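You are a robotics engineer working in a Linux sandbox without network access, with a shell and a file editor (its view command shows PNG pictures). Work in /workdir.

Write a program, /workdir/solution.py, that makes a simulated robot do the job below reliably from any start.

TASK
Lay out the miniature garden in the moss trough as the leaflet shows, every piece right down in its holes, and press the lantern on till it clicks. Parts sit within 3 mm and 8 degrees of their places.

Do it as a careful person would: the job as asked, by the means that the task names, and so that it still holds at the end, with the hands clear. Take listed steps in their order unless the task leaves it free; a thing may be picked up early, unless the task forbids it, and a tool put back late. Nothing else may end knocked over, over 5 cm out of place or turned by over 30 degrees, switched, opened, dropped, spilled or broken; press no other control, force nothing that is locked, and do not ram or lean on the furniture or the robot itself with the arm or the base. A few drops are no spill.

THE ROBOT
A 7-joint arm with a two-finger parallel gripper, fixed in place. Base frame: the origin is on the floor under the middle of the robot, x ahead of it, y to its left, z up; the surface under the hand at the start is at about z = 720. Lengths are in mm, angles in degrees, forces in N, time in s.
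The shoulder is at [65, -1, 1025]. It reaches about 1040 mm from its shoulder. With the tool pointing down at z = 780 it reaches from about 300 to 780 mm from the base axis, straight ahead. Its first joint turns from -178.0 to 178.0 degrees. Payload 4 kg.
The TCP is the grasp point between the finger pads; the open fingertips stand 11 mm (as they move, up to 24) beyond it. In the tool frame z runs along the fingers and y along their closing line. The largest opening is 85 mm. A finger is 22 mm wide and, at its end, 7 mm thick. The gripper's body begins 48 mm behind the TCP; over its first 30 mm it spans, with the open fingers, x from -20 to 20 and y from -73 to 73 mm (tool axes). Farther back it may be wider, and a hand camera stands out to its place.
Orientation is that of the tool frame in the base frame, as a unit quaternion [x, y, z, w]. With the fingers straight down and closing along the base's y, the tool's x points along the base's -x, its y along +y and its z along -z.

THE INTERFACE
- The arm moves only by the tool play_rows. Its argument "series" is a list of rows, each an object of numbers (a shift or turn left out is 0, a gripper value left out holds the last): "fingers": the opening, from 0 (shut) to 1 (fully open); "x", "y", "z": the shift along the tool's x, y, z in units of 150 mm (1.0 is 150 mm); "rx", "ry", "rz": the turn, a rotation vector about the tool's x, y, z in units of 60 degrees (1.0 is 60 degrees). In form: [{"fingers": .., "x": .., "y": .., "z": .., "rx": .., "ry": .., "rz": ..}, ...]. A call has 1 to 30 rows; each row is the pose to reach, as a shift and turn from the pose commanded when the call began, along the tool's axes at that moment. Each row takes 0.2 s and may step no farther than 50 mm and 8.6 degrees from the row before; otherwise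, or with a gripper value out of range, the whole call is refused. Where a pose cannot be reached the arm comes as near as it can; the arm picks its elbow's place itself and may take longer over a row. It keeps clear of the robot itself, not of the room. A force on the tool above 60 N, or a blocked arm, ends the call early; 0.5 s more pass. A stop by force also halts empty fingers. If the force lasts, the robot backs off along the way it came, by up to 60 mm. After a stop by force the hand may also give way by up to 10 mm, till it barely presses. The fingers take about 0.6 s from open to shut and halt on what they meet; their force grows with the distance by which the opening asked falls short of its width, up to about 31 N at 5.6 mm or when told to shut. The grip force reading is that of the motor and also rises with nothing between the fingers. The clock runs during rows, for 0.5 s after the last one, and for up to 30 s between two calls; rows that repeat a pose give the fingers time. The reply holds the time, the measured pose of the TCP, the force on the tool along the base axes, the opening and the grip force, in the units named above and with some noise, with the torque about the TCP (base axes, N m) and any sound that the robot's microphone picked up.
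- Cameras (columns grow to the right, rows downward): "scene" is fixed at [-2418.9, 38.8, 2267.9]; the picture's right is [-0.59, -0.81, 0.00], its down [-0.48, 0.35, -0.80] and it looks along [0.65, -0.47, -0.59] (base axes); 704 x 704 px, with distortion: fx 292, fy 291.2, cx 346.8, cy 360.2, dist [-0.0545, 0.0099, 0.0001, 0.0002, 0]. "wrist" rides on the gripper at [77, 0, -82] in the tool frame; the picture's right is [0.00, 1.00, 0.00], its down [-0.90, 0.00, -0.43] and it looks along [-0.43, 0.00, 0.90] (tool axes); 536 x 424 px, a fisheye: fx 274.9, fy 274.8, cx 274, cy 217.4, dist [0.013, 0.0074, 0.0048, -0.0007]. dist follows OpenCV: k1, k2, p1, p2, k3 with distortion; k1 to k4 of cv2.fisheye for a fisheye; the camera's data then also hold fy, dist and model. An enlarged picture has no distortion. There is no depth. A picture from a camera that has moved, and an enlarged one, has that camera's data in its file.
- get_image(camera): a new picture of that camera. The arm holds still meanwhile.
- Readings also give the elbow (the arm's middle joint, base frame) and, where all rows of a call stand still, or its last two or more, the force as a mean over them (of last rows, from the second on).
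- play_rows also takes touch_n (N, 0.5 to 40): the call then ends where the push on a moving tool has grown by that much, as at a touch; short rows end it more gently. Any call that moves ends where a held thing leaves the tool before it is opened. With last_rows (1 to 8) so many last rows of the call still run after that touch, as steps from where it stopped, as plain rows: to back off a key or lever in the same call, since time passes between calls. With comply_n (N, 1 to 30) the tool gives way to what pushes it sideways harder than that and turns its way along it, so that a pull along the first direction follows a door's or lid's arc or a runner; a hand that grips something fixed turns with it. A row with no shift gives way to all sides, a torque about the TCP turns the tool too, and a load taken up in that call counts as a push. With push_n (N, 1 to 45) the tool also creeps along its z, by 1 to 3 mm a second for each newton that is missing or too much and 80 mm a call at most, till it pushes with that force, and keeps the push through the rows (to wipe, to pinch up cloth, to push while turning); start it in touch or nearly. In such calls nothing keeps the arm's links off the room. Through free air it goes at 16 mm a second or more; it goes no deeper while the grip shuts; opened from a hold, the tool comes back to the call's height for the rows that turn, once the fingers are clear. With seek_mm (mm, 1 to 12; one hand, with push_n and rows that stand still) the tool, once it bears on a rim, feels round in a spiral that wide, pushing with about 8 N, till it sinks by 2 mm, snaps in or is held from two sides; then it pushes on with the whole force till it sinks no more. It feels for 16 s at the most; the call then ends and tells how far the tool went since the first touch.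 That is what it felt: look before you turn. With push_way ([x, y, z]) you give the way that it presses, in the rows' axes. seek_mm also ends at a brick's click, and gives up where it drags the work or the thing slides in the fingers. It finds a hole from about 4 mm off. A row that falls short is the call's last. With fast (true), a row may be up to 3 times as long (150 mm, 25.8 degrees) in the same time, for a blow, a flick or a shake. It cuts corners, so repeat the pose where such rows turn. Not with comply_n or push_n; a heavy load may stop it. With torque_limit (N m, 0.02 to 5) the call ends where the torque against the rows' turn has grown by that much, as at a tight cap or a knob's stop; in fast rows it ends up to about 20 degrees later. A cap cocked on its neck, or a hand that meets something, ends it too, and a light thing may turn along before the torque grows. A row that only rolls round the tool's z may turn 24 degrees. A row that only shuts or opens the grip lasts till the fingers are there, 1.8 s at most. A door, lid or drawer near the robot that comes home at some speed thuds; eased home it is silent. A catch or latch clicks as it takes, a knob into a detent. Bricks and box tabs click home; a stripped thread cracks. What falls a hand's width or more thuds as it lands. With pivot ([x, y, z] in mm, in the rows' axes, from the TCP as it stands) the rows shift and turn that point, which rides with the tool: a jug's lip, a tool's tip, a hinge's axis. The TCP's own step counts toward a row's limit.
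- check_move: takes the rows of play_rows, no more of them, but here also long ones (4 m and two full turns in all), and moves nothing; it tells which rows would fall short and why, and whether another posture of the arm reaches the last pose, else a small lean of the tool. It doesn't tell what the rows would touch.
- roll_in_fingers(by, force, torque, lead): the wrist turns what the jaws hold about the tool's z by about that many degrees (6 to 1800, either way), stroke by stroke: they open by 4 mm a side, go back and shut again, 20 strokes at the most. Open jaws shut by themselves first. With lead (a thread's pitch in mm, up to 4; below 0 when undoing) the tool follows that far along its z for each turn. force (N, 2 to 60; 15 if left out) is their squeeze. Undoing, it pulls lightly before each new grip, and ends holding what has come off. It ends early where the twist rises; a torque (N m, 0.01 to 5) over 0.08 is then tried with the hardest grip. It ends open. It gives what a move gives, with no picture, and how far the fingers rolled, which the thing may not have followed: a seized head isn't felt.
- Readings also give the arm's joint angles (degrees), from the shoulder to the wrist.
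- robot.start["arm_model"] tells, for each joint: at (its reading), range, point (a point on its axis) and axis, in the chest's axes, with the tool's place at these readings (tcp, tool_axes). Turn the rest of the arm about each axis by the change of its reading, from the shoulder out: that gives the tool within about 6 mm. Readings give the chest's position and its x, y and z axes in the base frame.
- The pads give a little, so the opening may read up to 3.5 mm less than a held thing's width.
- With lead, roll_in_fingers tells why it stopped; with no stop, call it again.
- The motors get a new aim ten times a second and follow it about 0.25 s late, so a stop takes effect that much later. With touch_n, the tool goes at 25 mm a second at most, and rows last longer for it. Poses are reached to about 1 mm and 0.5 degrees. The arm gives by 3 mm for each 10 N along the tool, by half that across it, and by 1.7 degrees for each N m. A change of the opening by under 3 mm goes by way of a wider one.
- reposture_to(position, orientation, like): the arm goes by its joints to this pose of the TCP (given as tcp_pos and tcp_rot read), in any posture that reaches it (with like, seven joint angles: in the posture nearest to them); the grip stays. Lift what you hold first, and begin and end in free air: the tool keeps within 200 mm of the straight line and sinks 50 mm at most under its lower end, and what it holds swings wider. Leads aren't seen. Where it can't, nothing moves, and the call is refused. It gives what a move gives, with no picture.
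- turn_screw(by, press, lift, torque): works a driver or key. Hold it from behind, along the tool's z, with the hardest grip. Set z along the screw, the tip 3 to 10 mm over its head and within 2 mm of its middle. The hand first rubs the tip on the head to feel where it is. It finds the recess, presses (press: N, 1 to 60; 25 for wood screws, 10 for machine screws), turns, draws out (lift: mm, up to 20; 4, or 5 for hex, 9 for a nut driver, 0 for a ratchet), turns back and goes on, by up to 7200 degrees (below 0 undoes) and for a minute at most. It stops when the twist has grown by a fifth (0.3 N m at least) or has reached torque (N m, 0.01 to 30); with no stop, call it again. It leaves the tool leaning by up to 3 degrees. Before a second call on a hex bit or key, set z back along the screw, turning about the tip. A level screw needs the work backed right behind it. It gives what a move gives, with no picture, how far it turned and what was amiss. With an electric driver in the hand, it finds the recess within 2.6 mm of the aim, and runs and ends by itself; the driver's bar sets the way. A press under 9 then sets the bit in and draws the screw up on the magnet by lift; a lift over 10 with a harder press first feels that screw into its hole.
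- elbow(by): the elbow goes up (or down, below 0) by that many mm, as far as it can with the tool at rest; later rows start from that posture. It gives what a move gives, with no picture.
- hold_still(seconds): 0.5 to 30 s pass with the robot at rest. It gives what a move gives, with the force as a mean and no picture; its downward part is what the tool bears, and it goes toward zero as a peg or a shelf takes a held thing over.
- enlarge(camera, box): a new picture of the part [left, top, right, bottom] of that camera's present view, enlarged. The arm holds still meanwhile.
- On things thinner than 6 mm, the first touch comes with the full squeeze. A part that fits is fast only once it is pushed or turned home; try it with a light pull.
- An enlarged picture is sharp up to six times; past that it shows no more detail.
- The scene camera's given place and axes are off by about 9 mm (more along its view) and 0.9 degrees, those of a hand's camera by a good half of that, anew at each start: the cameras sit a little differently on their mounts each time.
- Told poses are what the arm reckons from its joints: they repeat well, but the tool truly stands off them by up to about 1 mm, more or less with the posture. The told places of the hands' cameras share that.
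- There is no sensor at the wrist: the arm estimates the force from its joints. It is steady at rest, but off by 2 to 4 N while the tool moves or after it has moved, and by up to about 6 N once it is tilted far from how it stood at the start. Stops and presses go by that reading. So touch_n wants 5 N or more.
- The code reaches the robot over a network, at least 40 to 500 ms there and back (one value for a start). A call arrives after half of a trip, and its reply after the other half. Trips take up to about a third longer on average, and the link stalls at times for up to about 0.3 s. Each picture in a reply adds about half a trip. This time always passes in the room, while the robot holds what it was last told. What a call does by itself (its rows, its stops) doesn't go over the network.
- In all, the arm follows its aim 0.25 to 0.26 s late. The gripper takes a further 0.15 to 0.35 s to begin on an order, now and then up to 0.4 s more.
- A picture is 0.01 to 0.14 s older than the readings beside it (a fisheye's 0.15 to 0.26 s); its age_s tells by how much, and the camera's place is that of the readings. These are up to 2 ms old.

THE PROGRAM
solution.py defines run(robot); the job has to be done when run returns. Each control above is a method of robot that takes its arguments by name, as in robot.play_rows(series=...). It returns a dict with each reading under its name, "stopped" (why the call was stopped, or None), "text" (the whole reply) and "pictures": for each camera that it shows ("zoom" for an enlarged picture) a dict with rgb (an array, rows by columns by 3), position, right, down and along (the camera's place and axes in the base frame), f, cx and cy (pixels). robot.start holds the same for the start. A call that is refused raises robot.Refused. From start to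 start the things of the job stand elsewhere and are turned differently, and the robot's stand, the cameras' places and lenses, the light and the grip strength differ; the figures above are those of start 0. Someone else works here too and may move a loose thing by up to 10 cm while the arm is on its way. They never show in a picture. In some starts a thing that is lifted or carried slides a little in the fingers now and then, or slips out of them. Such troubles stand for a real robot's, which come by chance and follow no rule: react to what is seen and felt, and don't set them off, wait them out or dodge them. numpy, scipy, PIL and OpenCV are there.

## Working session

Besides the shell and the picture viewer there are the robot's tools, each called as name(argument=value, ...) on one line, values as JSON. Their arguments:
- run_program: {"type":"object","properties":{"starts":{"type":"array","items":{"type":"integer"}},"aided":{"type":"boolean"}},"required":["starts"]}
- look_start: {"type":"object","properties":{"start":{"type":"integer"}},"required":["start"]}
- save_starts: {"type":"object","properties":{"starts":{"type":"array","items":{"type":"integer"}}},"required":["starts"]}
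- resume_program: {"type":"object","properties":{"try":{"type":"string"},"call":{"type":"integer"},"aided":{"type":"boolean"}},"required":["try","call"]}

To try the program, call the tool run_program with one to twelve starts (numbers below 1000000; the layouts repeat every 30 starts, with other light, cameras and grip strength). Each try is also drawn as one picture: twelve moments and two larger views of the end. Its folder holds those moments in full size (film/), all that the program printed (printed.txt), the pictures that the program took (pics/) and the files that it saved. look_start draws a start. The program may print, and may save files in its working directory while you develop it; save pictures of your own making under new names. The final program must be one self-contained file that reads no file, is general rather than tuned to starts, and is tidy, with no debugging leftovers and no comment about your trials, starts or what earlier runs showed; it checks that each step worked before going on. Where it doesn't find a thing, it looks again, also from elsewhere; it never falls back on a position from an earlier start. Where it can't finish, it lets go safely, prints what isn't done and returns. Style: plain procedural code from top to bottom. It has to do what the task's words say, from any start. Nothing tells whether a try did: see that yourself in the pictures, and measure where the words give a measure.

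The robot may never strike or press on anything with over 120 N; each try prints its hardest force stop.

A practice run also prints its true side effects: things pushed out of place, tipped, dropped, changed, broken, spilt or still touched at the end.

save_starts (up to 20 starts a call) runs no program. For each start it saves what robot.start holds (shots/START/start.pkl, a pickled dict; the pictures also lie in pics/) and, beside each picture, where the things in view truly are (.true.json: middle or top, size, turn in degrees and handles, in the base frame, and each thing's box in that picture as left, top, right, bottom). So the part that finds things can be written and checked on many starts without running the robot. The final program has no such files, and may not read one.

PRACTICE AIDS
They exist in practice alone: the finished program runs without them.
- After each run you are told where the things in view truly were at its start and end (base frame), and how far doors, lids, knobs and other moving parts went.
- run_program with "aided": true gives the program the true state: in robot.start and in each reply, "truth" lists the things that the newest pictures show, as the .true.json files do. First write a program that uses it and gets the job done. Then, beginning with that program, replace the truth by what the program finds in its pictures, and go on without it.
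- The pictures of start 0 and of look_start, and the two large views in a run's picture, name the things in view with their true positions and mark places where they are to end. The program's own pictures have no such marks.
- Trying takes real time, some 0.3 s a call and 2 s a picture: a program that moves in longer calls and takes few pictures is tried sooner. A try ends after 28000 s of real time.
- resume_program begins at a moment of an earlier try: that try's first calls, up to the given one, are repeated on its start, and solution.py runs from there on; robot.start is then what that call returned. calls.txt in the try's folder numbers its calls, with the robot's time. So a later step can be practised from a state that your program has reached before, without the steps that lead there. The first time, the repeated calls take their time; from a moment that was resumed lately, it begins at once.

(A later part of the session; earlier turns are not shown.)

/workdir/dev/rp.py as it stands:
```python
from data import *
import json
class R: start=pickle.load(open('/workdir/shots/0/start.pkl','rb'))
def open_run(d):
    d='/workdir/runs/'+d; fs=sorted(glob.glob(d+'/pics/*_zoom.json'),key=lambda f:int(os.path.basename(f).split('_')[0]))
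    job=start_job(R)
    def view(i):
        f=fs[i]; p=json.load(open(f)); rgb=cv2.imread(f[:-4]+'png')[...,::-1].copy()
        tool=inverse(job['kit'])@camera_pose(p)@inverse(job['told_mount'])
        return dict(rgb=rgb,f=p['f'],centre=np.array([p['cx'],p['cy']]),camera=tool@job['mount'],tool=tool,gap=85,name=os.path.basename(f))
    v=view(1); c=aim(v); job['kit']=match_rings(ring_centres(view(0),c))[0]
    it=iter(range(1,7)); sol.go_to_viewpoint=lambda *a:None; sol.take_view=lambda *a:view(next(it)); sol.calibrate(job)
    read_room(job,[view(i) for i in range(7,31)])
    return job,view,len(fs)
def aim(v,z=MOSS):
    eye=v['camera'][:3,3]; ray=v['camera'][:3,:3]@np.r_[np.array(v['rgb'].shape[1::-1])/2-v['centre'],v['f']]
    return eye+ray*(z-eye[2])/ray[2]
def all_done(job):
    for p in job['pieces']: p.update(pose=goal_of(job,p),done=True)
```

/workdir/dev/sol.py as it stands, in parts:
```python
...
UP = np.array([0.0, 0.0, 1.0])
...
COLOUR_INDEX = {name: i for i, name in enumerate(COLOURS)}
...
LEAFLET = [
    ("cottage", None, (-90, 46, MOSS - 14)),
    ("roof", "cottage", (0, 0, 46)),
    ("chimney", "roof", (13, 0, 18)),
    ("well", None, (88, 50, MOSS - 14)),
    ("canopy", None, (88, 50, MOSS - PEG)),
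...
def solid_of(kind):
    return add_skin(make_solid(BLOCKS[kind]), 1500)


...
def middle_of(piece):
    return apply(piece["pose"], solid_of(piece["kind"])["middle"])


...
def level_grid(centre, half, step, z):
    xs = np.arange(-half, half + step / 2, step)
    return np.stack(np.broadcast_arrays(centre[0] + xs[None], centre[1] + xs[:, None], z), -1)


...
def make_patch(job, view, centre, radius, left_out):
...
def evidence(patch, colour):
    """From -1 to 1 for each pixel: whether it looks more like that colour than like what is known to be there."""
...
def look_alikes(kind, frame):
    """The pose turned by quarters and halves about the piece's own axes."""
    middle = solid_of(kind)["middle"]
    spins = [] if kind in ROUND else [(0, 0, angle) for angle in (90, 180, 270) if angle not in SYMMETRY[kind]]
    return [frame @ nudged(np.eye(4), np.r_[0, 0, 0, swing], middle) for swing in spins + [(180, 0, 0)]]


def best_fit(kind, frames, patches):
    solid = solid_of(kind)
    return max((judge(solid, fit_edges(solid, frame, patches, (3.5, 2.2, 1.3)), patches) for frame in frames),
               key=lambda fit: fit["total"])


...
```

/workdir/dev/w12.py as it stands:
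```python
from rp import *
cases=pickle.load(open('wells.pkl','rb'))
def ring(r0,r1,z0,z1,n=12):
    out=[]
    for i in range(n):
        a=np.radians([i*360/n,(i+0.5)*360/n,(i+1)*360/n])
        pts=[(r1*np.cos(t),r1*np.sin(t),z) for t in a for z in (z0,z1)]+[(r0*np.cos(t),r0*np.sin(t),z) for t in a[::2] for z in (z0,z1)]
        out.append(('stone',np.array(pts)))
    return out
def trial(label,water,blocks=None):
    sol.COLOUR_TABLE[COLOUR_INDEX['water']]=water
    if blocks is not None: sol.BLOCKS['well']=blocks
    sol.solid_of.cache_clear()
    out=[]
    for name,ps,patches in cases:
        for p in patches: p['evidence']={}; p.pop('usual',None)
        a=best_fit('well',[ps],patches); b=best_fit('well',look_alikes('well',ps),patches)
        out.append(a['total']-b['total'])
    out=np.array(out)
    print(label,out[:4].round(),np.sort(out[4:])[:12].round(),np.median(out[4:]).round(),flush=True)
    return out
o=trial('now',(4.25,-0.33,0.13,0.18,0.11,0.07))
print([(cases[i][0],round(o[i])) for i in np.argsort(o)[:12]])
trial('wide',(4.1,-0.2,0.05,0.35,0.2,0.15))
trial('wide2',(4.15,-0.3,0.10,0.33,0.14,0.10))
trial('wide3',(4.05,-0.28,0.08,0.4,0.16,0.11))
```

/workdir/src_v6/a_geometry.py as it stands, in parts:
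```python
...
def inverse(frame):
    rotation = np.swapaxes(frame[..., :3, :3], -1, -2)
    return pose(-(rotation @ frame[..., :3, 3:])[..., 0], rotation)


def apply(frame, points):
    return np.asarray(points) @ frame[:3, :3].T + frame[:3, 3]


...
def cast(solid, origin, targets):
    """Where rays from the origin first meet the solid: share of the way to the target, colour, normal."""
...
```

View /tmp/wells.png

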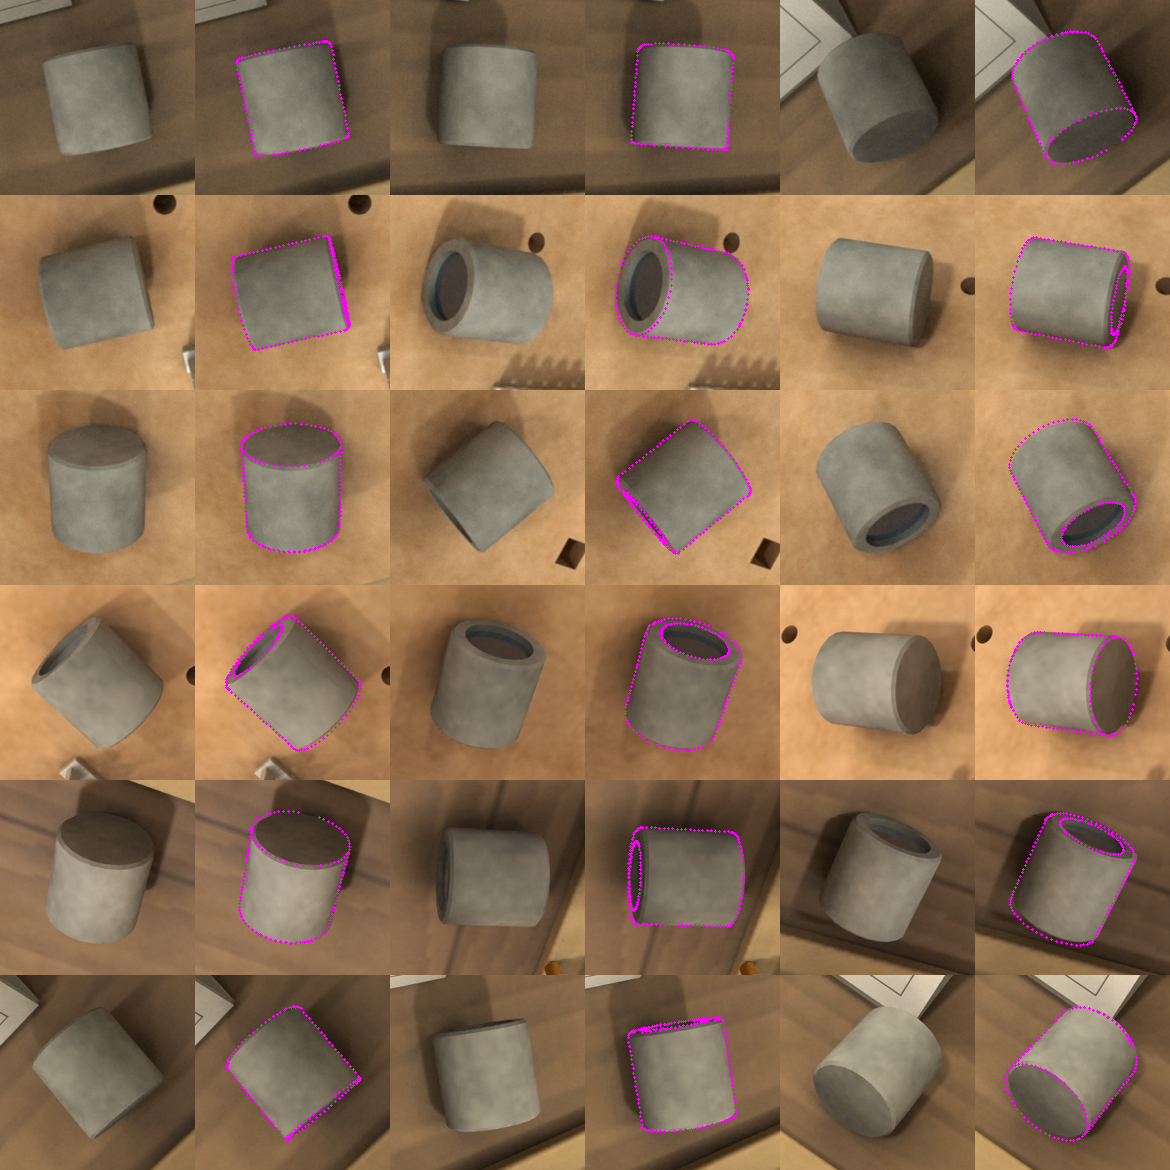

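```bash
cd /workdir/dev; sed -i '/^o=trial/,$d' w12.py; cat >> w12.py <<'EOF'
if __name__=='__main__':
    sd=solid_of('well')
    for name,ps,patches in cases:
        if name=='10166b': ps=best_fit('well',look_alikes('well',ps),patches)['pose']
        if abs(ps[2,2])<0.5:
            for patch in patches:
                back=inverse(ps)
                grid = apply(back @ patch["camera"], level_grid((0, 0), patch["centre"][0], 1, patch["f"]).reshape(-1, 3))
                depth, paint, _ = cast(sd, apply(back, patch["camera"][:3, 3]), grid)
                m=paint==COLOUR_INDEX['water']
                if m.sum()>80: print(name,m.sum(),np.median(patch['looks'].reshape(-1,3)[m],0).round(2),evidence(patch,COLOUR_INDEX['water']).ravel()[m].mean().round(2),evidence(patch,COLOUR_INDEX['stone']).ravel()[m].mean().round(2))
    for w in [(4.25,-0.33,0.13,0.18,0.11,0.07),(4.2,-0.1,0.0,0.2,0.28,0.16),(4.15,-0.05,-0.02,0.2,0.3,0.17),(4.15,0.0,-0.05,0.18,0.3,0.18)]:
        trial(str(w),w)
EOF
time python3 w12.py; grep -n "def visible_edges" -A22 ../src/a_geometry.py
```

```text
10166b 240 [ 4.24  0.19 -0.2 ] 0.09 0.8
10166c 198 [ 4.25  0.13 -0.14] 0.18 0.76
017_start53:71 162 [ 3.46  0.24 -0.31] -0.2 -0.01
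017_start53:76 92 [ 4.62  0.07 -0.19] 0.06 0.94
017_start53:76 192 [ 4.41  0.12 -0.18] 0.14 0.82
017_start55:61 137 [ 4.3   0.08 -0.18] 0.01 0.86
017_start56:81 186 [ 4.37  0.14 -0.21] 0.06 0.71
(4.25, -0.33, 0.13, 0.18, 0.11, 0.07) [264. 118. 269.  27.] [ 79. 120. 130. 208. 239. 249. 309. 639. 859. 864. 877. 884.] 1295.0
(4.2, -0.1, 0.0, 0.2, 0.28, 0.16) [137.   2. 329.  28.] [ 83.  89. 109. 142. 155. 258. 296. 743. 862. 869. 876. 962.] 1243.0
(4.15, -0.05, -0.02, 0.2, 0.3, 0.17) [136.   3. 332.  27.] [ 88.  95. 112. 126. 154. 236. 288. 703. 788. 803. 822. 888.] 1188.0
(4.15, 0.0, -0.05, 0.18, 0.3, 0.18) [130.   6. 332.  30.] [ 85.  86. 100. 103. 158. 211. 276. 661. 727. 747. 784. 818.] 1138.0
204:def visible_edges(solid, eye):
205-    """Which of the edge points show from the eye."""
206-    sight = unit(solid["edge"] - eye)
207-    facing = np.einsum("nfj,nj->nf", solid["faces"], sight) < 0
208-    sharp = (solid["faces"][:, 0] * solid["faces"][:, 1]).sum(1) < 0.72
209-    index = np.flatnonzero((facing[:, 0] != facing[:, 1]) | (sharp & facing.any(1)))
210-    points = solid["edge"][index]
211-    aside = 0.45 * unit(np.cross(sight[index], solid["tangent"][index]))
212-    depth, colour, normal = cast(solid, eye, np.concatenate([points, points - aside, points + aside]))
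213-    depth, colour, normal = depth.reshape(3, -1), colour.reshape(3, -1), normal.reshape(3, -1, 3)
214-    depth = (depth - 1) * length(points - eye)
215-    marked = (colour[1] != colour[2]) | ((normal[1] * normal[2]).sum(1) < 0.6) | (abs(depth[1] - depth[2]) > 8)
216-    return index[(depth[0] > -0.3) & marked]
217-
218-
real	0m7.880s
user	0m7.660s
sys	0m0.212s
```

```bash
cd /workdir; md5sum solution.py; python3 -c "print([n%30 for n in (11008,11039,11047,11085,11110,11152)])"
```

```text
a4c4cf3a10364c3459abf5b0b09d422f  solution.py
[28, 29, 7, 15, 10, 22]
```

run_program(starts=[11008,11039,11047,11085,11110,11152])

```text
start 11008: the program ran to its end; ended at 1541 s after 795 calls; force stops 0; side effects: none; picture: runs/026_start11008/film.png
truly, at the start (base frame, mm): model cottage middle [31.0, 616.0, 752.0], turned -113.0 degrees; stone well middle [324.0, 377.0, 746.0], turned -146.0 degrees; well canopy middle [660.0, 184.0, 742.0], turned 8.0 degrees; arched bridge middle [365.0, 293.0, 738.0], turned 110.0 degrees; model fir tree middle [310.0, 823.0, 763.0], turned -158.0 degrees; garden seat middle [236.0, 866.0, 734.0], turned 89.0 degrees; model lamp post middle [419.0, 726.0, 750.0], turned 100.0 degrees; picket fence middle [592.0, 245.0, 752.0], turned -45.0 degrees; picket fence middle [553.0, 207.0, 752.0], turned -45.0 degrees; picket fence middle [484.0, 276.0, 752.0], turned -45.0 degrees; spotted toadstool middle [513.0, 181.0, 752.0], turned 3.0 degrees; spotted toadstool middle [406.0, 233.0, 742.0], turned 97.0 degrees; thatched roof middle [128.0, 528.0, 740.0], turned 102.0 degrees; brick chimney middle [178.0, 588.0, 751.0], turned -45.0 degrees; post lantern middle [151.0, 689.0, 758.0], turned 155.0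 degrees; moss trough middle [390.0, 496.0, 746.0], turned -45.0 degrees
truly, at the end (base frame, mm): model cottage middle [359.0, 593.0, 775.0], turned -44.0 degrees; stone well middle [488.0, 469.0, 764.0], turned 144.0 degrees; well canopy middle [488.0, 470.0, 785.0], turned 136.0 degrees; arched bridge middle [402.0, 473.0, 768.0], turned 135.0 degrees; model fir tree middle [417.0, 548.0, 793.0], turned -114.0 degrees; garden seat middle [307.0, 552.0, 769.0], turned -45.0 degrees; model lamp post middle [351.0, 513.0, 780.0], turned -158.0 degrees; picket fence middle [276.0, 518.0, 770.0], turned 135.0 degrees; picket fence middle [319.0, 474.0, 770.0], turned -45.0 degrees; picket fence middle [410.0, 383.0, 770.0], turned 135.0 degrees; spotted toadstool middle [423.0, 424.0, 772.0], turned -57.0 degrees; spotted toadstool middle [464.0, 412.0, 772.0], turned 57.0 degrees; thatched roof middle [359.0, 593.0, 813.0], turned -44.0 degrees; brick chimney middle [368.0, 584.0, 833.0], turned 136.0 degrees; post lantern middle [351.0, 513.0, 816.0], turned 126.0 degrees; moss trough middle [390.0, 496.0, 746.0], turned -45.0 degrees
truly, parts that move: kitchen scale tare button slides from 0 (shut) to 2 (open) mm: -0 at the start, -0 to -0 on the way, -0 at the end
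fence: it slipped out of the fingers
All pieces are in place.
The lantern clicked.

start 11039: the program ran to its end; ended at 1548 s after 789 calls; force stops 0; side effects: none; picture: runs/026_start11039/film.png
truly, at the start (base frame, mm): model cottage middle [370.0, 217.0, 754.0], turned -13.0 degrees; stone well middle [951.0, 7.0, 746.0], turned -17.0 degrees; well canopy middle [716.0, -185.0, 750.0], turned -42.0 degrees; model fir tree middle [490.0, 394.0, 758.0], turned -130.0 degrees; garden seat middle [285.0, 251.0, 728.0], turned 139.0 degrees; model lamp post middle [420.0, 594.0, 760.0], turned 158.0 degrees; spotted toadstool middle [515.0, 33.0, 742.0], turned 81.0 degrees; spotted toadstool middle [639.0, -72.0, 742.0], turned 87.0 degrees; thatched roof middle [488.0, 563.0, 740.0], turned 88.0 degrees; brick chimney middle [390.0, 305.0, 751.0], turned -45.0 degrees; post lantern middle [320.0, 381.0, 758.0], turned -45.0 degrees; kitchen scale tare button middle [190.0, 636.0, 899.0], slid to -0.0 (shut 0.0, open 2.0)
truly, at the end (base frame, mm): model cottage middle [571.0, 310.0, 775.0], turned -45.0 degrees; stone well middle [700.0, 187.0, 764.0], turned -46.0 degrees; well canopy middle [700.0, 186.0, 785.0], turned -45.0 degrees; arched bridge middle [614.0, 191.0, 768.0], turned -45.0 degrees; model fir tree middle [630.0, 266.0, 793.0], turned 90.0 degrees; garden seat middle [519.0, 269.0, 769.0], turned -44.0 degrees; model lamp post middle [563.0, 230.0, 780.0], turned -180.0 degrees; picket fence middle [488.0, 235.0, 770.0], turned 135.0 degrees; picket fence middle [532.0, 191.0, 770.0], turned 135.0 degrees; picket fence middle [623.0, 100.0, 770.0], turned -45.0 degrees; spotted toadstool middle [634.0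, 141.0, 772.0], turned 159.0 degrees; spotted toadstool middle [676.0, 129.0, 772.0], turned 127.0 degrees; thatched roof middle [572.0, 310.0, 813.0], turned -45.0 degrees; brick chimney middle [582.0, 301.0, 833.0], turned 135.0 degrees; post lantern middle [563.0, 230.0, 816.0], turned -80.0 degrees; moss trough middle [603.0, 214.0, 746.0], turned -45.0 degrees
truly, parts that move: kitchen scale tare button slides from 0 (shut) to 2 (open) mm: -0 at the start, -0 to -0 on the way, -0 at the end
cottage: it is not where it was
All pieces are in place.
The lantern clicked.

start 11047: the program ran to its end; ended at 1245 s after 748 calls; force stops 0; side effects: none; picture: runs/026_start11047/film.png
truly, at the start (base frame, mm): model cottage middle [712.0, 437.0, 747.0], turned 99.0 degrees; stone well middle [515.0, -270.0, 746.0], turned 36.0 degrees; well canopy middle [652.0, -258.0, 748.0], turned -22.0 degrees; arched bridge middle [360.0, -179.0, 737.0], turned -39.0 degrees; model fir tree middle [612.0, 445.0, 775.0], turned -90.0 degrees; garden seat middle [367.0, 199.0, 733.0], turned 35.0 degrees; model lamp post middle [379.0, 492.0, 750.0], turned -161.0 degrees; picket fence middle [492.0, -195.0, 752.0], turned -90.0 degrees; picket fence middle [437.0, -195.0, 752.0], turned -90.0 degrees; picket fence middle [437.0, -97.0, 752.0], turned -90.0 degrees; spotted toadstool middle [345.0, 25.0, 742.0], turned -14.0 degrees; spotted toadstool middle [386.0, -88.0, 752.0], turned 127.0 degrees; thatched roof middle [364.0, 276.0, 743.0], turned -165.0 degrees; brick chimney middle [442.0, 340.0, 751.0], turned -90.0 degrees; post lantern middle [493.0, 459.0, 758.0], turned -113.0 degrees; moss trough middle [527.0, 125.0, 746.0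], turned -90.0 degrees
truly, at the end (base frame, mm): model cottage middle [573.0, 216.0, 775.0], turned -90.0 degrees; stone well middle [577.0, 37.0, 764.0], turned 76.0 degrees; well canopy middle [577.0, 37.0, 785.0], turned -90.0 degrees; arched bridge middle [519.0, 101.0, 768.0], turned -90.0 degrees; model fir tree middle [583.0, 143.0, 793.0], turned 67.0 degrees; garden seat middle [507.0, 223.0, 769.0], turned -90.0 degrees; model lamp post middle [512.0, 165.0, 780.0], turned -61.0 degrees; picket fence middle [461.0, 221.0, 770.0], turned -89.0 degrees; picket fence middle [461.0, 159.0, 770.0], turned -90.0 degrees; picket fence middle [461.0, 31.0, 770.0], turned -90.0 degrees; spotted toadstool middle [499.0, 51.0, 772.0], turned -157.0 degrees; spotted toadstool middle [519.0, 14.0, 772.0], turned 154.0 degrees; thatched roof middle [573.0, 216.0, 813.0], turned -90.0 degrees; brick chimney middle [574.0, 203.0, 833.0], turned -90.0 degrees; post lantern middle [512.0, 165.0, 816.0], turned 126.0 degrees; moss trough middle [527.0, 125.0, 746.0], turned -90.0 degrees
truly, parts that move: kitchen scale tare button slides from 0 (shut) to 2 (open) mm: -0 at the start, -0 to -0 on the way, -0 at the end
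All pieces are in place.
The lantern clicked.

start 11085: the program ran to its end; ended at 1126 s after 693 calls; force stops 0; side effects: none; picture: runs/026_start11085/film.png
truly, at the start (base frame, mm): model cottage middle [662.0, 340.0, 757.0], turned -90.0 degrees; stone well middle [435.0, -11.0, 746.0], turned -97.0 degrees; well canopy middle [613.0, -285.0, 742.0], turned -29.0 degrees; arched bridge middle [536.0, -282.0, 742.0], turned 52.0 degrees; model fir tree middle [444.0, 211.0, 773.0], turned -129.0 degrees; garden seat middle [380.0, 327.0, 728.0], turned 117.0 degrees; model lamp post middle [457.0, 513.0, 760.0], turned 49.0 degrees; picket fence middle [542.0, -195.0, 752.0], turned -90.0 degrees; picket fence middle [487.0, -195.0, 752.0], turned -90.0 degrees; picket fence middle [487.0, -97.0, 752.0], turned -90.0 degrees; spotted toadstool middle [570.0, -34.0, 748.0], turned 33.0 degrees; spotted toadstool middle [403.0, -111.0, 742.0], turned 174.0 degrees; thatched roof middle [741.0, 437.0, 743.0], turned 18.0 degrees; brick chimney middle [492.0, 340.0, 751.0], turned -90.0 degrees; post lantern middle [466.0, 399.0, 758.0], turned -156.0 degrees; moss trough middle [577.0, 125.0, 746.0], turned -90.0 degrees
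truly, at the end (base frame, mm): model cottage middle [624.0, 215.0, 775.0], turned -90.0 degrees; stone well middle [627.0, 36.0, 764.0], turned 169.0 degrees; well canopy middle [627.0, 37.0, 785.0], turned -90.0 degrees; arched bridge middle [569.0, 100.0, 768.0], turned -90.0 degrees; model fir tree middle [633.0, 143.0, 793.0], turned -1.0 degrees; garden seat middle [557.0, 223.0, 769.0], turned -90.0 degrees; model lamp post middle [561.0, 165.0, 780.0], turned 36.0 degrees; picket fence middle [511.0, 221.0, 770.0], turned 90.0 degrees; picket fence middle [511.0, 159.0, 770.0], turned 90.0 degrees; picket fence middle [511.0, 31.0, 770.0], turned -90.0 degrees; spotted toadstool middle [549.0, 51.0, 772.0], turned -136.0 degrees; spotted toadstool middle [569.0, 13.0, 772.0], turned -92.0 degrees; thatched roof middle [624.0, 215.0, 813.0], turned -90.0 degrees; brick chimney middle [624.0, 202.0, 833.0], turned -90.0 degrees; post lantern middle [561.0, 165.0, 816.0], turned 123.0 degrees; moss trough middle [577.0, 125.0, 746.0], turned -90.0 degrees
truly, parts that move: saucers drawer slides from 0 (shut) to 270 (open) mm: 0 at the start, 0 to 0 on the way, 0 at the end
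All pieces are in place.
The lantern clicked.

start 11110: the program ran to its end; ended at 1416 s after 727 calls; force stops 0; side effects: none; picture: runs/026_start11110/film.png
truly, at the start (base frame, mm): model cottage middle [263.0, 673.0, 757.0], turned -45.0 degrees; stone well middle [571.0, 373.0, 746.0], turned -45.0 degrees; well canopy middle [706.0, 215.0, 750.0], turned 54.0 degrees; arched bridge middle [382.0, 174.0, 738.0], turned 140.0 degrees; model fir tree middle [267.0, 803.0, 763.0], turned 71.0 degrees; garden seat middle [108.0, 475.0, 732.0], turned 8.0 degrees; model lamp post middle [78.0, 493.0, 750.0], turned -84.0 degrees; picket fence middle [556.0, 210.0, 752.0], turned -45.0 degrees; picket fence middle [518.0, 171.0, 752.0], turned -45.0 degrees; picket fence middle [448.0, 240.0, 752.0], turned -45.0 degrees; spotted toadstool middle [305.0, 289.0, 742.0], turned -176.0 degrees; spotted toadstool middle [644.0, 130.0, 742.0], turned -162.0 degrees; thatched roof middle [199.0, 387.0, 740.0], turned -63.0 degrees; brick chimney middle [143.0, 553.0, 751.0], turned -45.0 degrees; post lantern middle [99.0, 569.0, 758.0], turned 27.0 degrees; moss trough middle [355.0, 461.0, 746.0], turned -45.0 degrees
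truly, at the end (base frame, mm): model cottage middle [324.0, 558.0, 775.0], turned -45.0 degrees; stone well middle [453.0, 434.0, 764.0], turned 164.0 degrees; well canopy middle [452.0, 434.0, 785.0], turned 135.0 degrees; arched bridge middle [367.0, 439.0, 768.0], turned 135.0 degrees; model fir tree middle [382.0, 514.0, 793.0], turned 124.0 degrees; garden seat middle [271.0, 516.0, 769.0], turned -44.0 degrees; model lamp post middle [315.0, 478.0, 780.0], turned 63.0 degrees; picket fence middle [240.0, 482.0, 770.0], turned 135.0 degrees; picket fence middle [284.0, 438.0, 770.0], turned -44.0 degrees; picket fence middle [374.0, 348.0, 770.0], turned -45.0 degrees; spotted toadstool middle [429.0, 377.0, 772.0], turned 154.0 degrees; spotted toadstool middle [388.0, 389.0, 772.0], turned 71.0 degrees; thatched roof middle [324.0, 558.0, 813.0], turned -45.0 degrees; brick chimney middle [333.0, 549.0, 833.0], turned -45.0 degrees; post lantern middle [315.0, 478.0, 816.0], turned 0.0 degrees; moss trough middle [355.0, 461.0, 746.0], turned -45.0 degrees
All pieces are in place.
The lantern clicked.

start 11152: the program ran to its end; ended at 1604 s after 757 calls; force stops 0; side effects: none; picture: runs/026_start11152/film.png
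truly, at the start (base frame, mm): model cottage middle [351.0, 352.0, 747.0], turned -179.0 degrees; stone well middle [358.0, 74.0, 736.0], turned -113.0 degrees; well canopy middle [688.0, -215.0, 737.0], turned 8.0 degrees; arched bridge middle [365.0, -87.0, 733.0], turned -114.0 degrees; model fir tree middle [691.0, 384.0, 763.0], turned -42.0 degrees; garden seat middle [444.0, 522.0, 738.0], turned -80.0 degrees; model lamp post middle [482.0, 560.0, 750.0], turned 33.0 degrees; picket fence middle [492.0, -195.0, 752.0], turned -90.0 degrees; picket fence middle [437.0, -195.0, 752.0], turned -90.0 degrees; picket fence middle [437.0, -97.0, 752.0], turned -90.0 degrees; spotted toadstool middle [432.0, -273.0, 752.0], turned -117.0 degrees; spotted toadstool middle [385.0, 7.0, 752.0], turned -113.0 degrees; thatched roof middle [527.0, 340.0, 755.0], turned -90.0 degrees; brick chimney middle [442.0, 340.0, 751.0], turned -90.0 degrees; post lantern middle [417.0, 400.0, 758.0], turned -48.0 degrees
truly, at the end (base frame, mm): model cottage middle [574.0, 215.0, 775.0], turned -90.0 degrees; stone well middle [577.0, 36.0, 764.0], turned 153.0 degrees; well canopy middle [578.0, 37.0, 785.0], turned -90.0 degrees; arched bridge middle [519.0, 100.0, 768.0], turned -90.0 degrees; model fir tree middle [583.0, 143.0, 793.0], turned 67.0 degrees; garden seat middle [507.0, 223.0, 769.0], turned -91.0 degrees; model lamp post middle [511.0, 165.0, 780.0], turned 27.0 degrees; picket fence middle [461.0, 221.0, 770.0], turned -90.0 degrees; picket fence middle [461.0, 159.0, 770.0], turned -90.0 degrees; picket fence middle [461.0, 31.0, 770.0], turned -90.0 degrees; spotted toadstool middle [499.0, 51.0, 772.0], turned -115.0 degrees; spotted toadstool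 middle [519.0, 13.0, 772.0], turned -104.0 degrees; thatched roof middle [574.0, 215.0, 813.0], turned -90.0 degrees; brick chimney middle [573.0, 202.0, 833.0], turned -90.0 degrees; post lantern middle [511.0, 165.0, 816.0], turned -50.0 degrees; moss trough middle [527.0, 125.0, 746.0], turned -90.0 degrees
All pieces are in place.
The lantern clicked.
```

```bash
cd /workdir; ls runs/026_start11008 runs/026_start11008/film; cat runs/026_start11008/printed.txt; for d in runs/02[56]_*; do echo "$d: $(tr '\n' '|' < $d/printed.txt)"; done; grep -n -i -E "thud|left the|slip|stop" runs/026_start11008/calls.txt | head -20; head -5 runs/026_start11008/calls.txt
```

```text
runs/026_start11008:
calls.txt
film
film.png
pics
printed.txt
solution.py

runs/026_start11008/film:
00_0s.png
01_56s.png
02_97s.png
03_169s.png
04_244s.png
05_386s.png
06_530s.png
07_771s.png
08_905s.png
09_1124s.png
10_1312s.png
11_1541s.png
fence: it slipped out of the fingers
All pieces are in place.
The lantern clicked.
runs/025_start10040: All pieces are in place.|The lantern clicked.|
runs/025_start10071: All pieces are in place.|The lantern clicked.|
runs/025_start10103: All pieces are in place.|The lantern clicked.|
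runs/025_start10134: All pieces are in place.|The lantern clicked.|
runs/025_start10166: well: it has shifted too far in the fingers|All pieces are in place.|The lantern clicked.|
runs/025_start10197: canopy: the arm finds no way there|All pieces are in place.|The lantern clicked.|
runs/026_start11008: fence: it slipped out of the fingers|All pieces are in place.|The lantern clicked.|
runs/026_start11039: cottage: it is not where it was|All pieces are in place.|The lantern clicked.|
runs/026_start11047: All pieces are in place.|The lantern clicked.|
runs/026_start11085: All pieces are in place.|The lantern clicked.|
runs/026_start11110: All pieces are in place.|The lantern clicked.|
runs/026_start11152: All pieces are in place.|The lantern clicked.|
1 7.8 s reposture_to
2 10.0 s play_rows
3 10.4 s get_image
4 10.9 s enlarge
5 11.7 s check_move
```

View /workdir/runs/026_start11008/film.png

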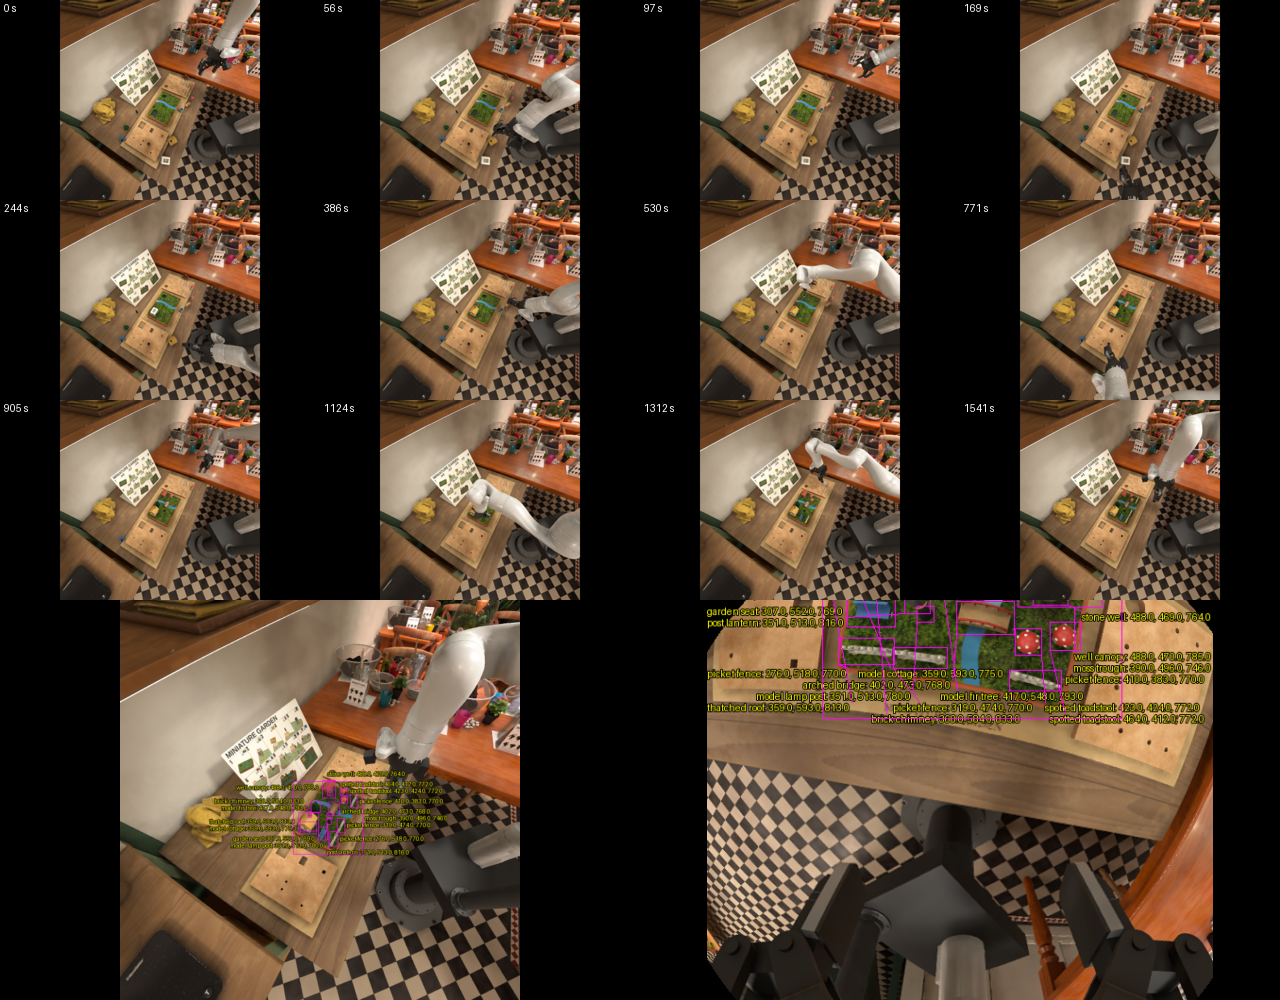

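```bash
cd /workdir/dev; cat > w14.py <<'EOF'
from rp import *
rows=[]
for d in sorted(glob.glob('/workdir/runs/02[56]_*')):
    name=os.path.basename(d)
    job,view,n=open_run(name); all_done(job)
    vs=[view(i) for i in range(n-6,n)]
    ims=[]
    for k,(idx,dz,r) in enumerate(((3,16,30),(2,5,30))):
        p=job['pieces'][idx]; c=middle_of(p)+dz*UP
        for v in (vs[3:] if k==0 else vs[:3]):
            pt=make_patch(job,v,c,r,None)
            im=pt['rgb'] if pt is not None else np.zeros((183,183,3),np.uint8)
            im=np.uint8(255*(im/255.)**0.7)
            ims.append(cv2.resize(im,(130,130),interpolation=cv2.INTER_AREA))
    row=np.hstack(ims); cv2.putText(row,name[9:],(2,14),0,0.5,(255,255,255),1)
    rows.append(row)
cv2.imwrite('/tmp/ends.png',np.hstack([np.vstack(rows[:6]),np.vstack(rows[6:])])[...,::-1])
EOF
time python3 w14.py
cat > w15.py <<'EOF'
import numpy as np
from sol import LEAFLET
runs={
11008:((390,496,-45),[(359,593),(359,593),(368,584),(488,469),(488,470),(402,473),(417,548),(351,513),(351,513),(464,412),(423,424),(307,552),(276,518),(319,474),(410,383)]),
11039:((603,214,-45),[(571,310),(572,310),(582,301),(700,187),(700,186),(614,191),(630,266),(563,230),(563,230),(676,129),(634,141),(519,269),(488,235),(532,191),(623,100)]),
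11047:((527,125,-90),[(573,216),(573,216),(574,203),(577,37),(577,37),(519,101),(583,143),(512,165),(512,165),(519,14),(499,51),(507,223),(461,221),(461,159),(461,31)]),
11085:((577,125,-90),[(624,215),(624,215),(624,202),(627,36),(627,37),(569,100),(633,143),(561,165),(561,165),(569,13),(549,51),(557,223),(511,221),(511,159),(511,31)]),
11110:((355,461,-45),[(324,558),(324,558),(333,549),(453,434),(452,434),(367,439),(382,514),(315,478),(315,478),(429,377),(388,389),(271,516),(240,482),(284,438),(374,348)]),
11152:((527,125,-90),[(574,215),(574,215),(573,202),(577,36),(578,37),(519,100),(583,143),(511,165),(511,165),(519,13),(499,51),(507,223),(461,221),(461,159),(461,31)])}
pl={}; goals=[]
for k,h,p in LEAFLET:
    g=np.array(p[:2],float)+(pl[h] if h else 0); pl[k]=g; goals.append(g)
for s,((x,y,a),pts) in runs.items():
    a=np.radians(a); R=np.array([[np.cos(a),-np.sin(a)],[np.sin(a),np.cos(a)]])
    print(s,np.linalg.norm(np.array(goals)@R.T+(x,y)-pts,axis=1).max().round(1))
EOF
python3 w15.py
```

```text
11008 1.0
11039 1.8
11047 1.4
11085 1.0
11110 1.0
11152 1.0
real	0m55.909s
user	0m53.987s
sys	0m1.148s
```

View /tmp/ends.png

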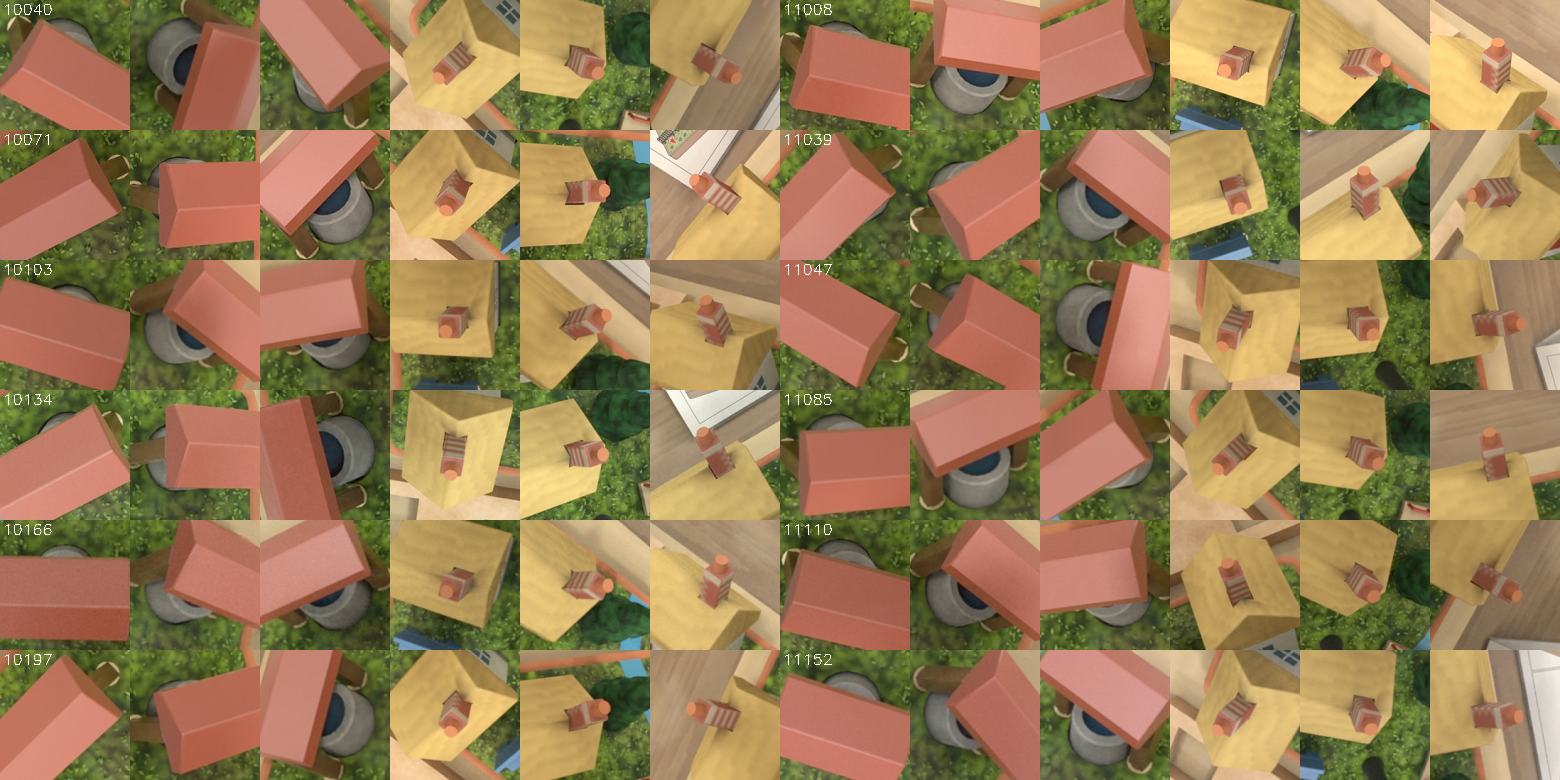

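```bash
cd /workdir/dev; cat > w16.py <<'EOF'
import glob,os,cv2,numpy as np
def fs(d): return sorted(glob.glob('/workdir/runs/'+d+'/pics/*_zoom.png'),key=lambda f:int(os.path.basename(f).split('_')[0]))
def sheet(files,cols,s=150):
    ims=[]
    for f in files:
        im=cv2.resize(cv2.imread(f),(s,s),interpolation=cv2.INTER_AREA); cv2.putText(im,os.path.basename(f)[:3],(2,14),0,0.5,(255,255,255),1); ims.append(im)
    ims+= [ims[0]*0]*(-len(ims)%cols)
    return np.vstack([np.hstack(ims[i:i+cols]) for i in range(0,len(ims),cols)])
cv2.imwrite('/tmp/ev.png',np.vstack([sheet(fs('026_start11008')[-56:-6],10),sheet(fs('026_start11039')[31:51],10)]))
EOF
python3 w16.py
```

```text
(no output)
```

View /tmp/ev.png

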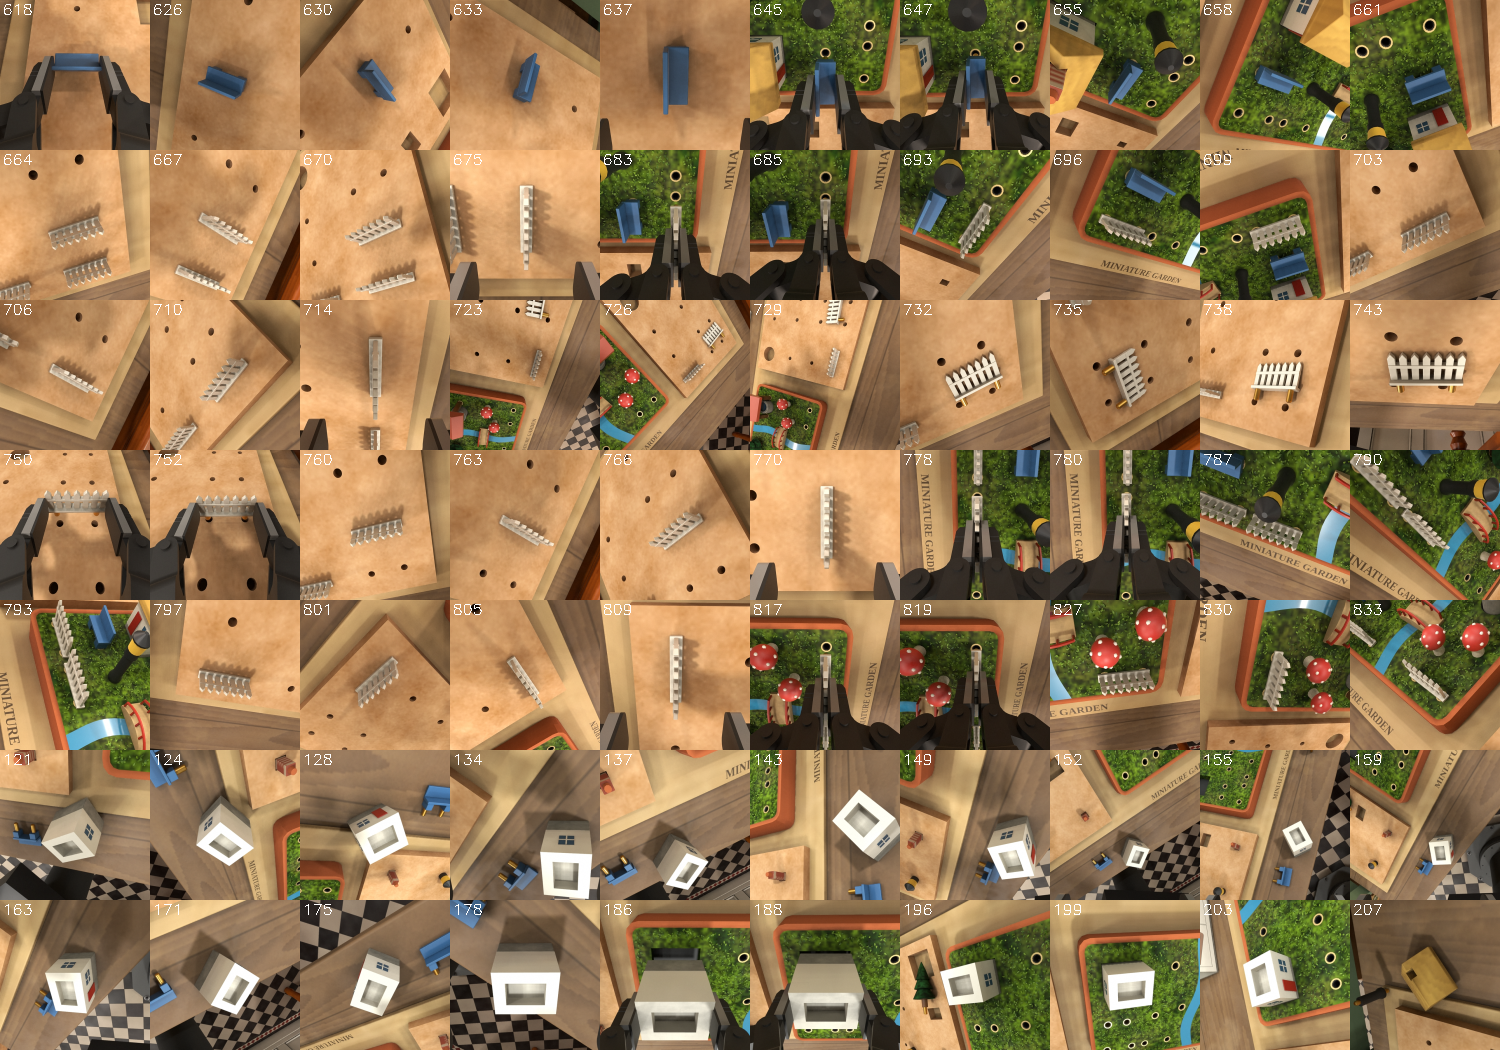

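```bash
cd /workdir; md5sum solution.py runs/02[56]_*/solution.py | awk '{print $1}' | sort | uniq -c; python3 -m py_compile solution.py && echo compiled; grep -n -E "DEV|truth|open\(|pickle|imwrite|imread|[^.]log\(" solution.py; awk 'length>120' solution.py | wc -l; head -30 solution.py
```

```text
     13 a4c4cf3a10364c3459abf5b0b09d422f
compiled
0
"""Lays out the miniature garden in the order of the leaflet.

Lengths are in mm and angles in degrees. A pose is a 4 x 4 matrix. Unless said otherwise it is
given in the kit's frame: origin on the floor under the middle of the trough, x along the trough
to the right, y to the back, z up.
"""
from contextlib import suppress
from functools import lru_cache, partial
from itertools import product

import cv2
import numpy as np
from scipy import ndimage
from scipy.optimize import least_squares
from scipy.spatial import ConvexHull
from scipy.spatial.transform import Rotation

cv2.setNumThreads(1)

# ---------------------------------------------------------------- geometry

UP = np.array([0.0, 0.0, 1.0])


def length(v):
    return np.sqrt(np.einsum("...i,...i", v, v))


def unit(v):
    v = np.asarray(v, float)
```

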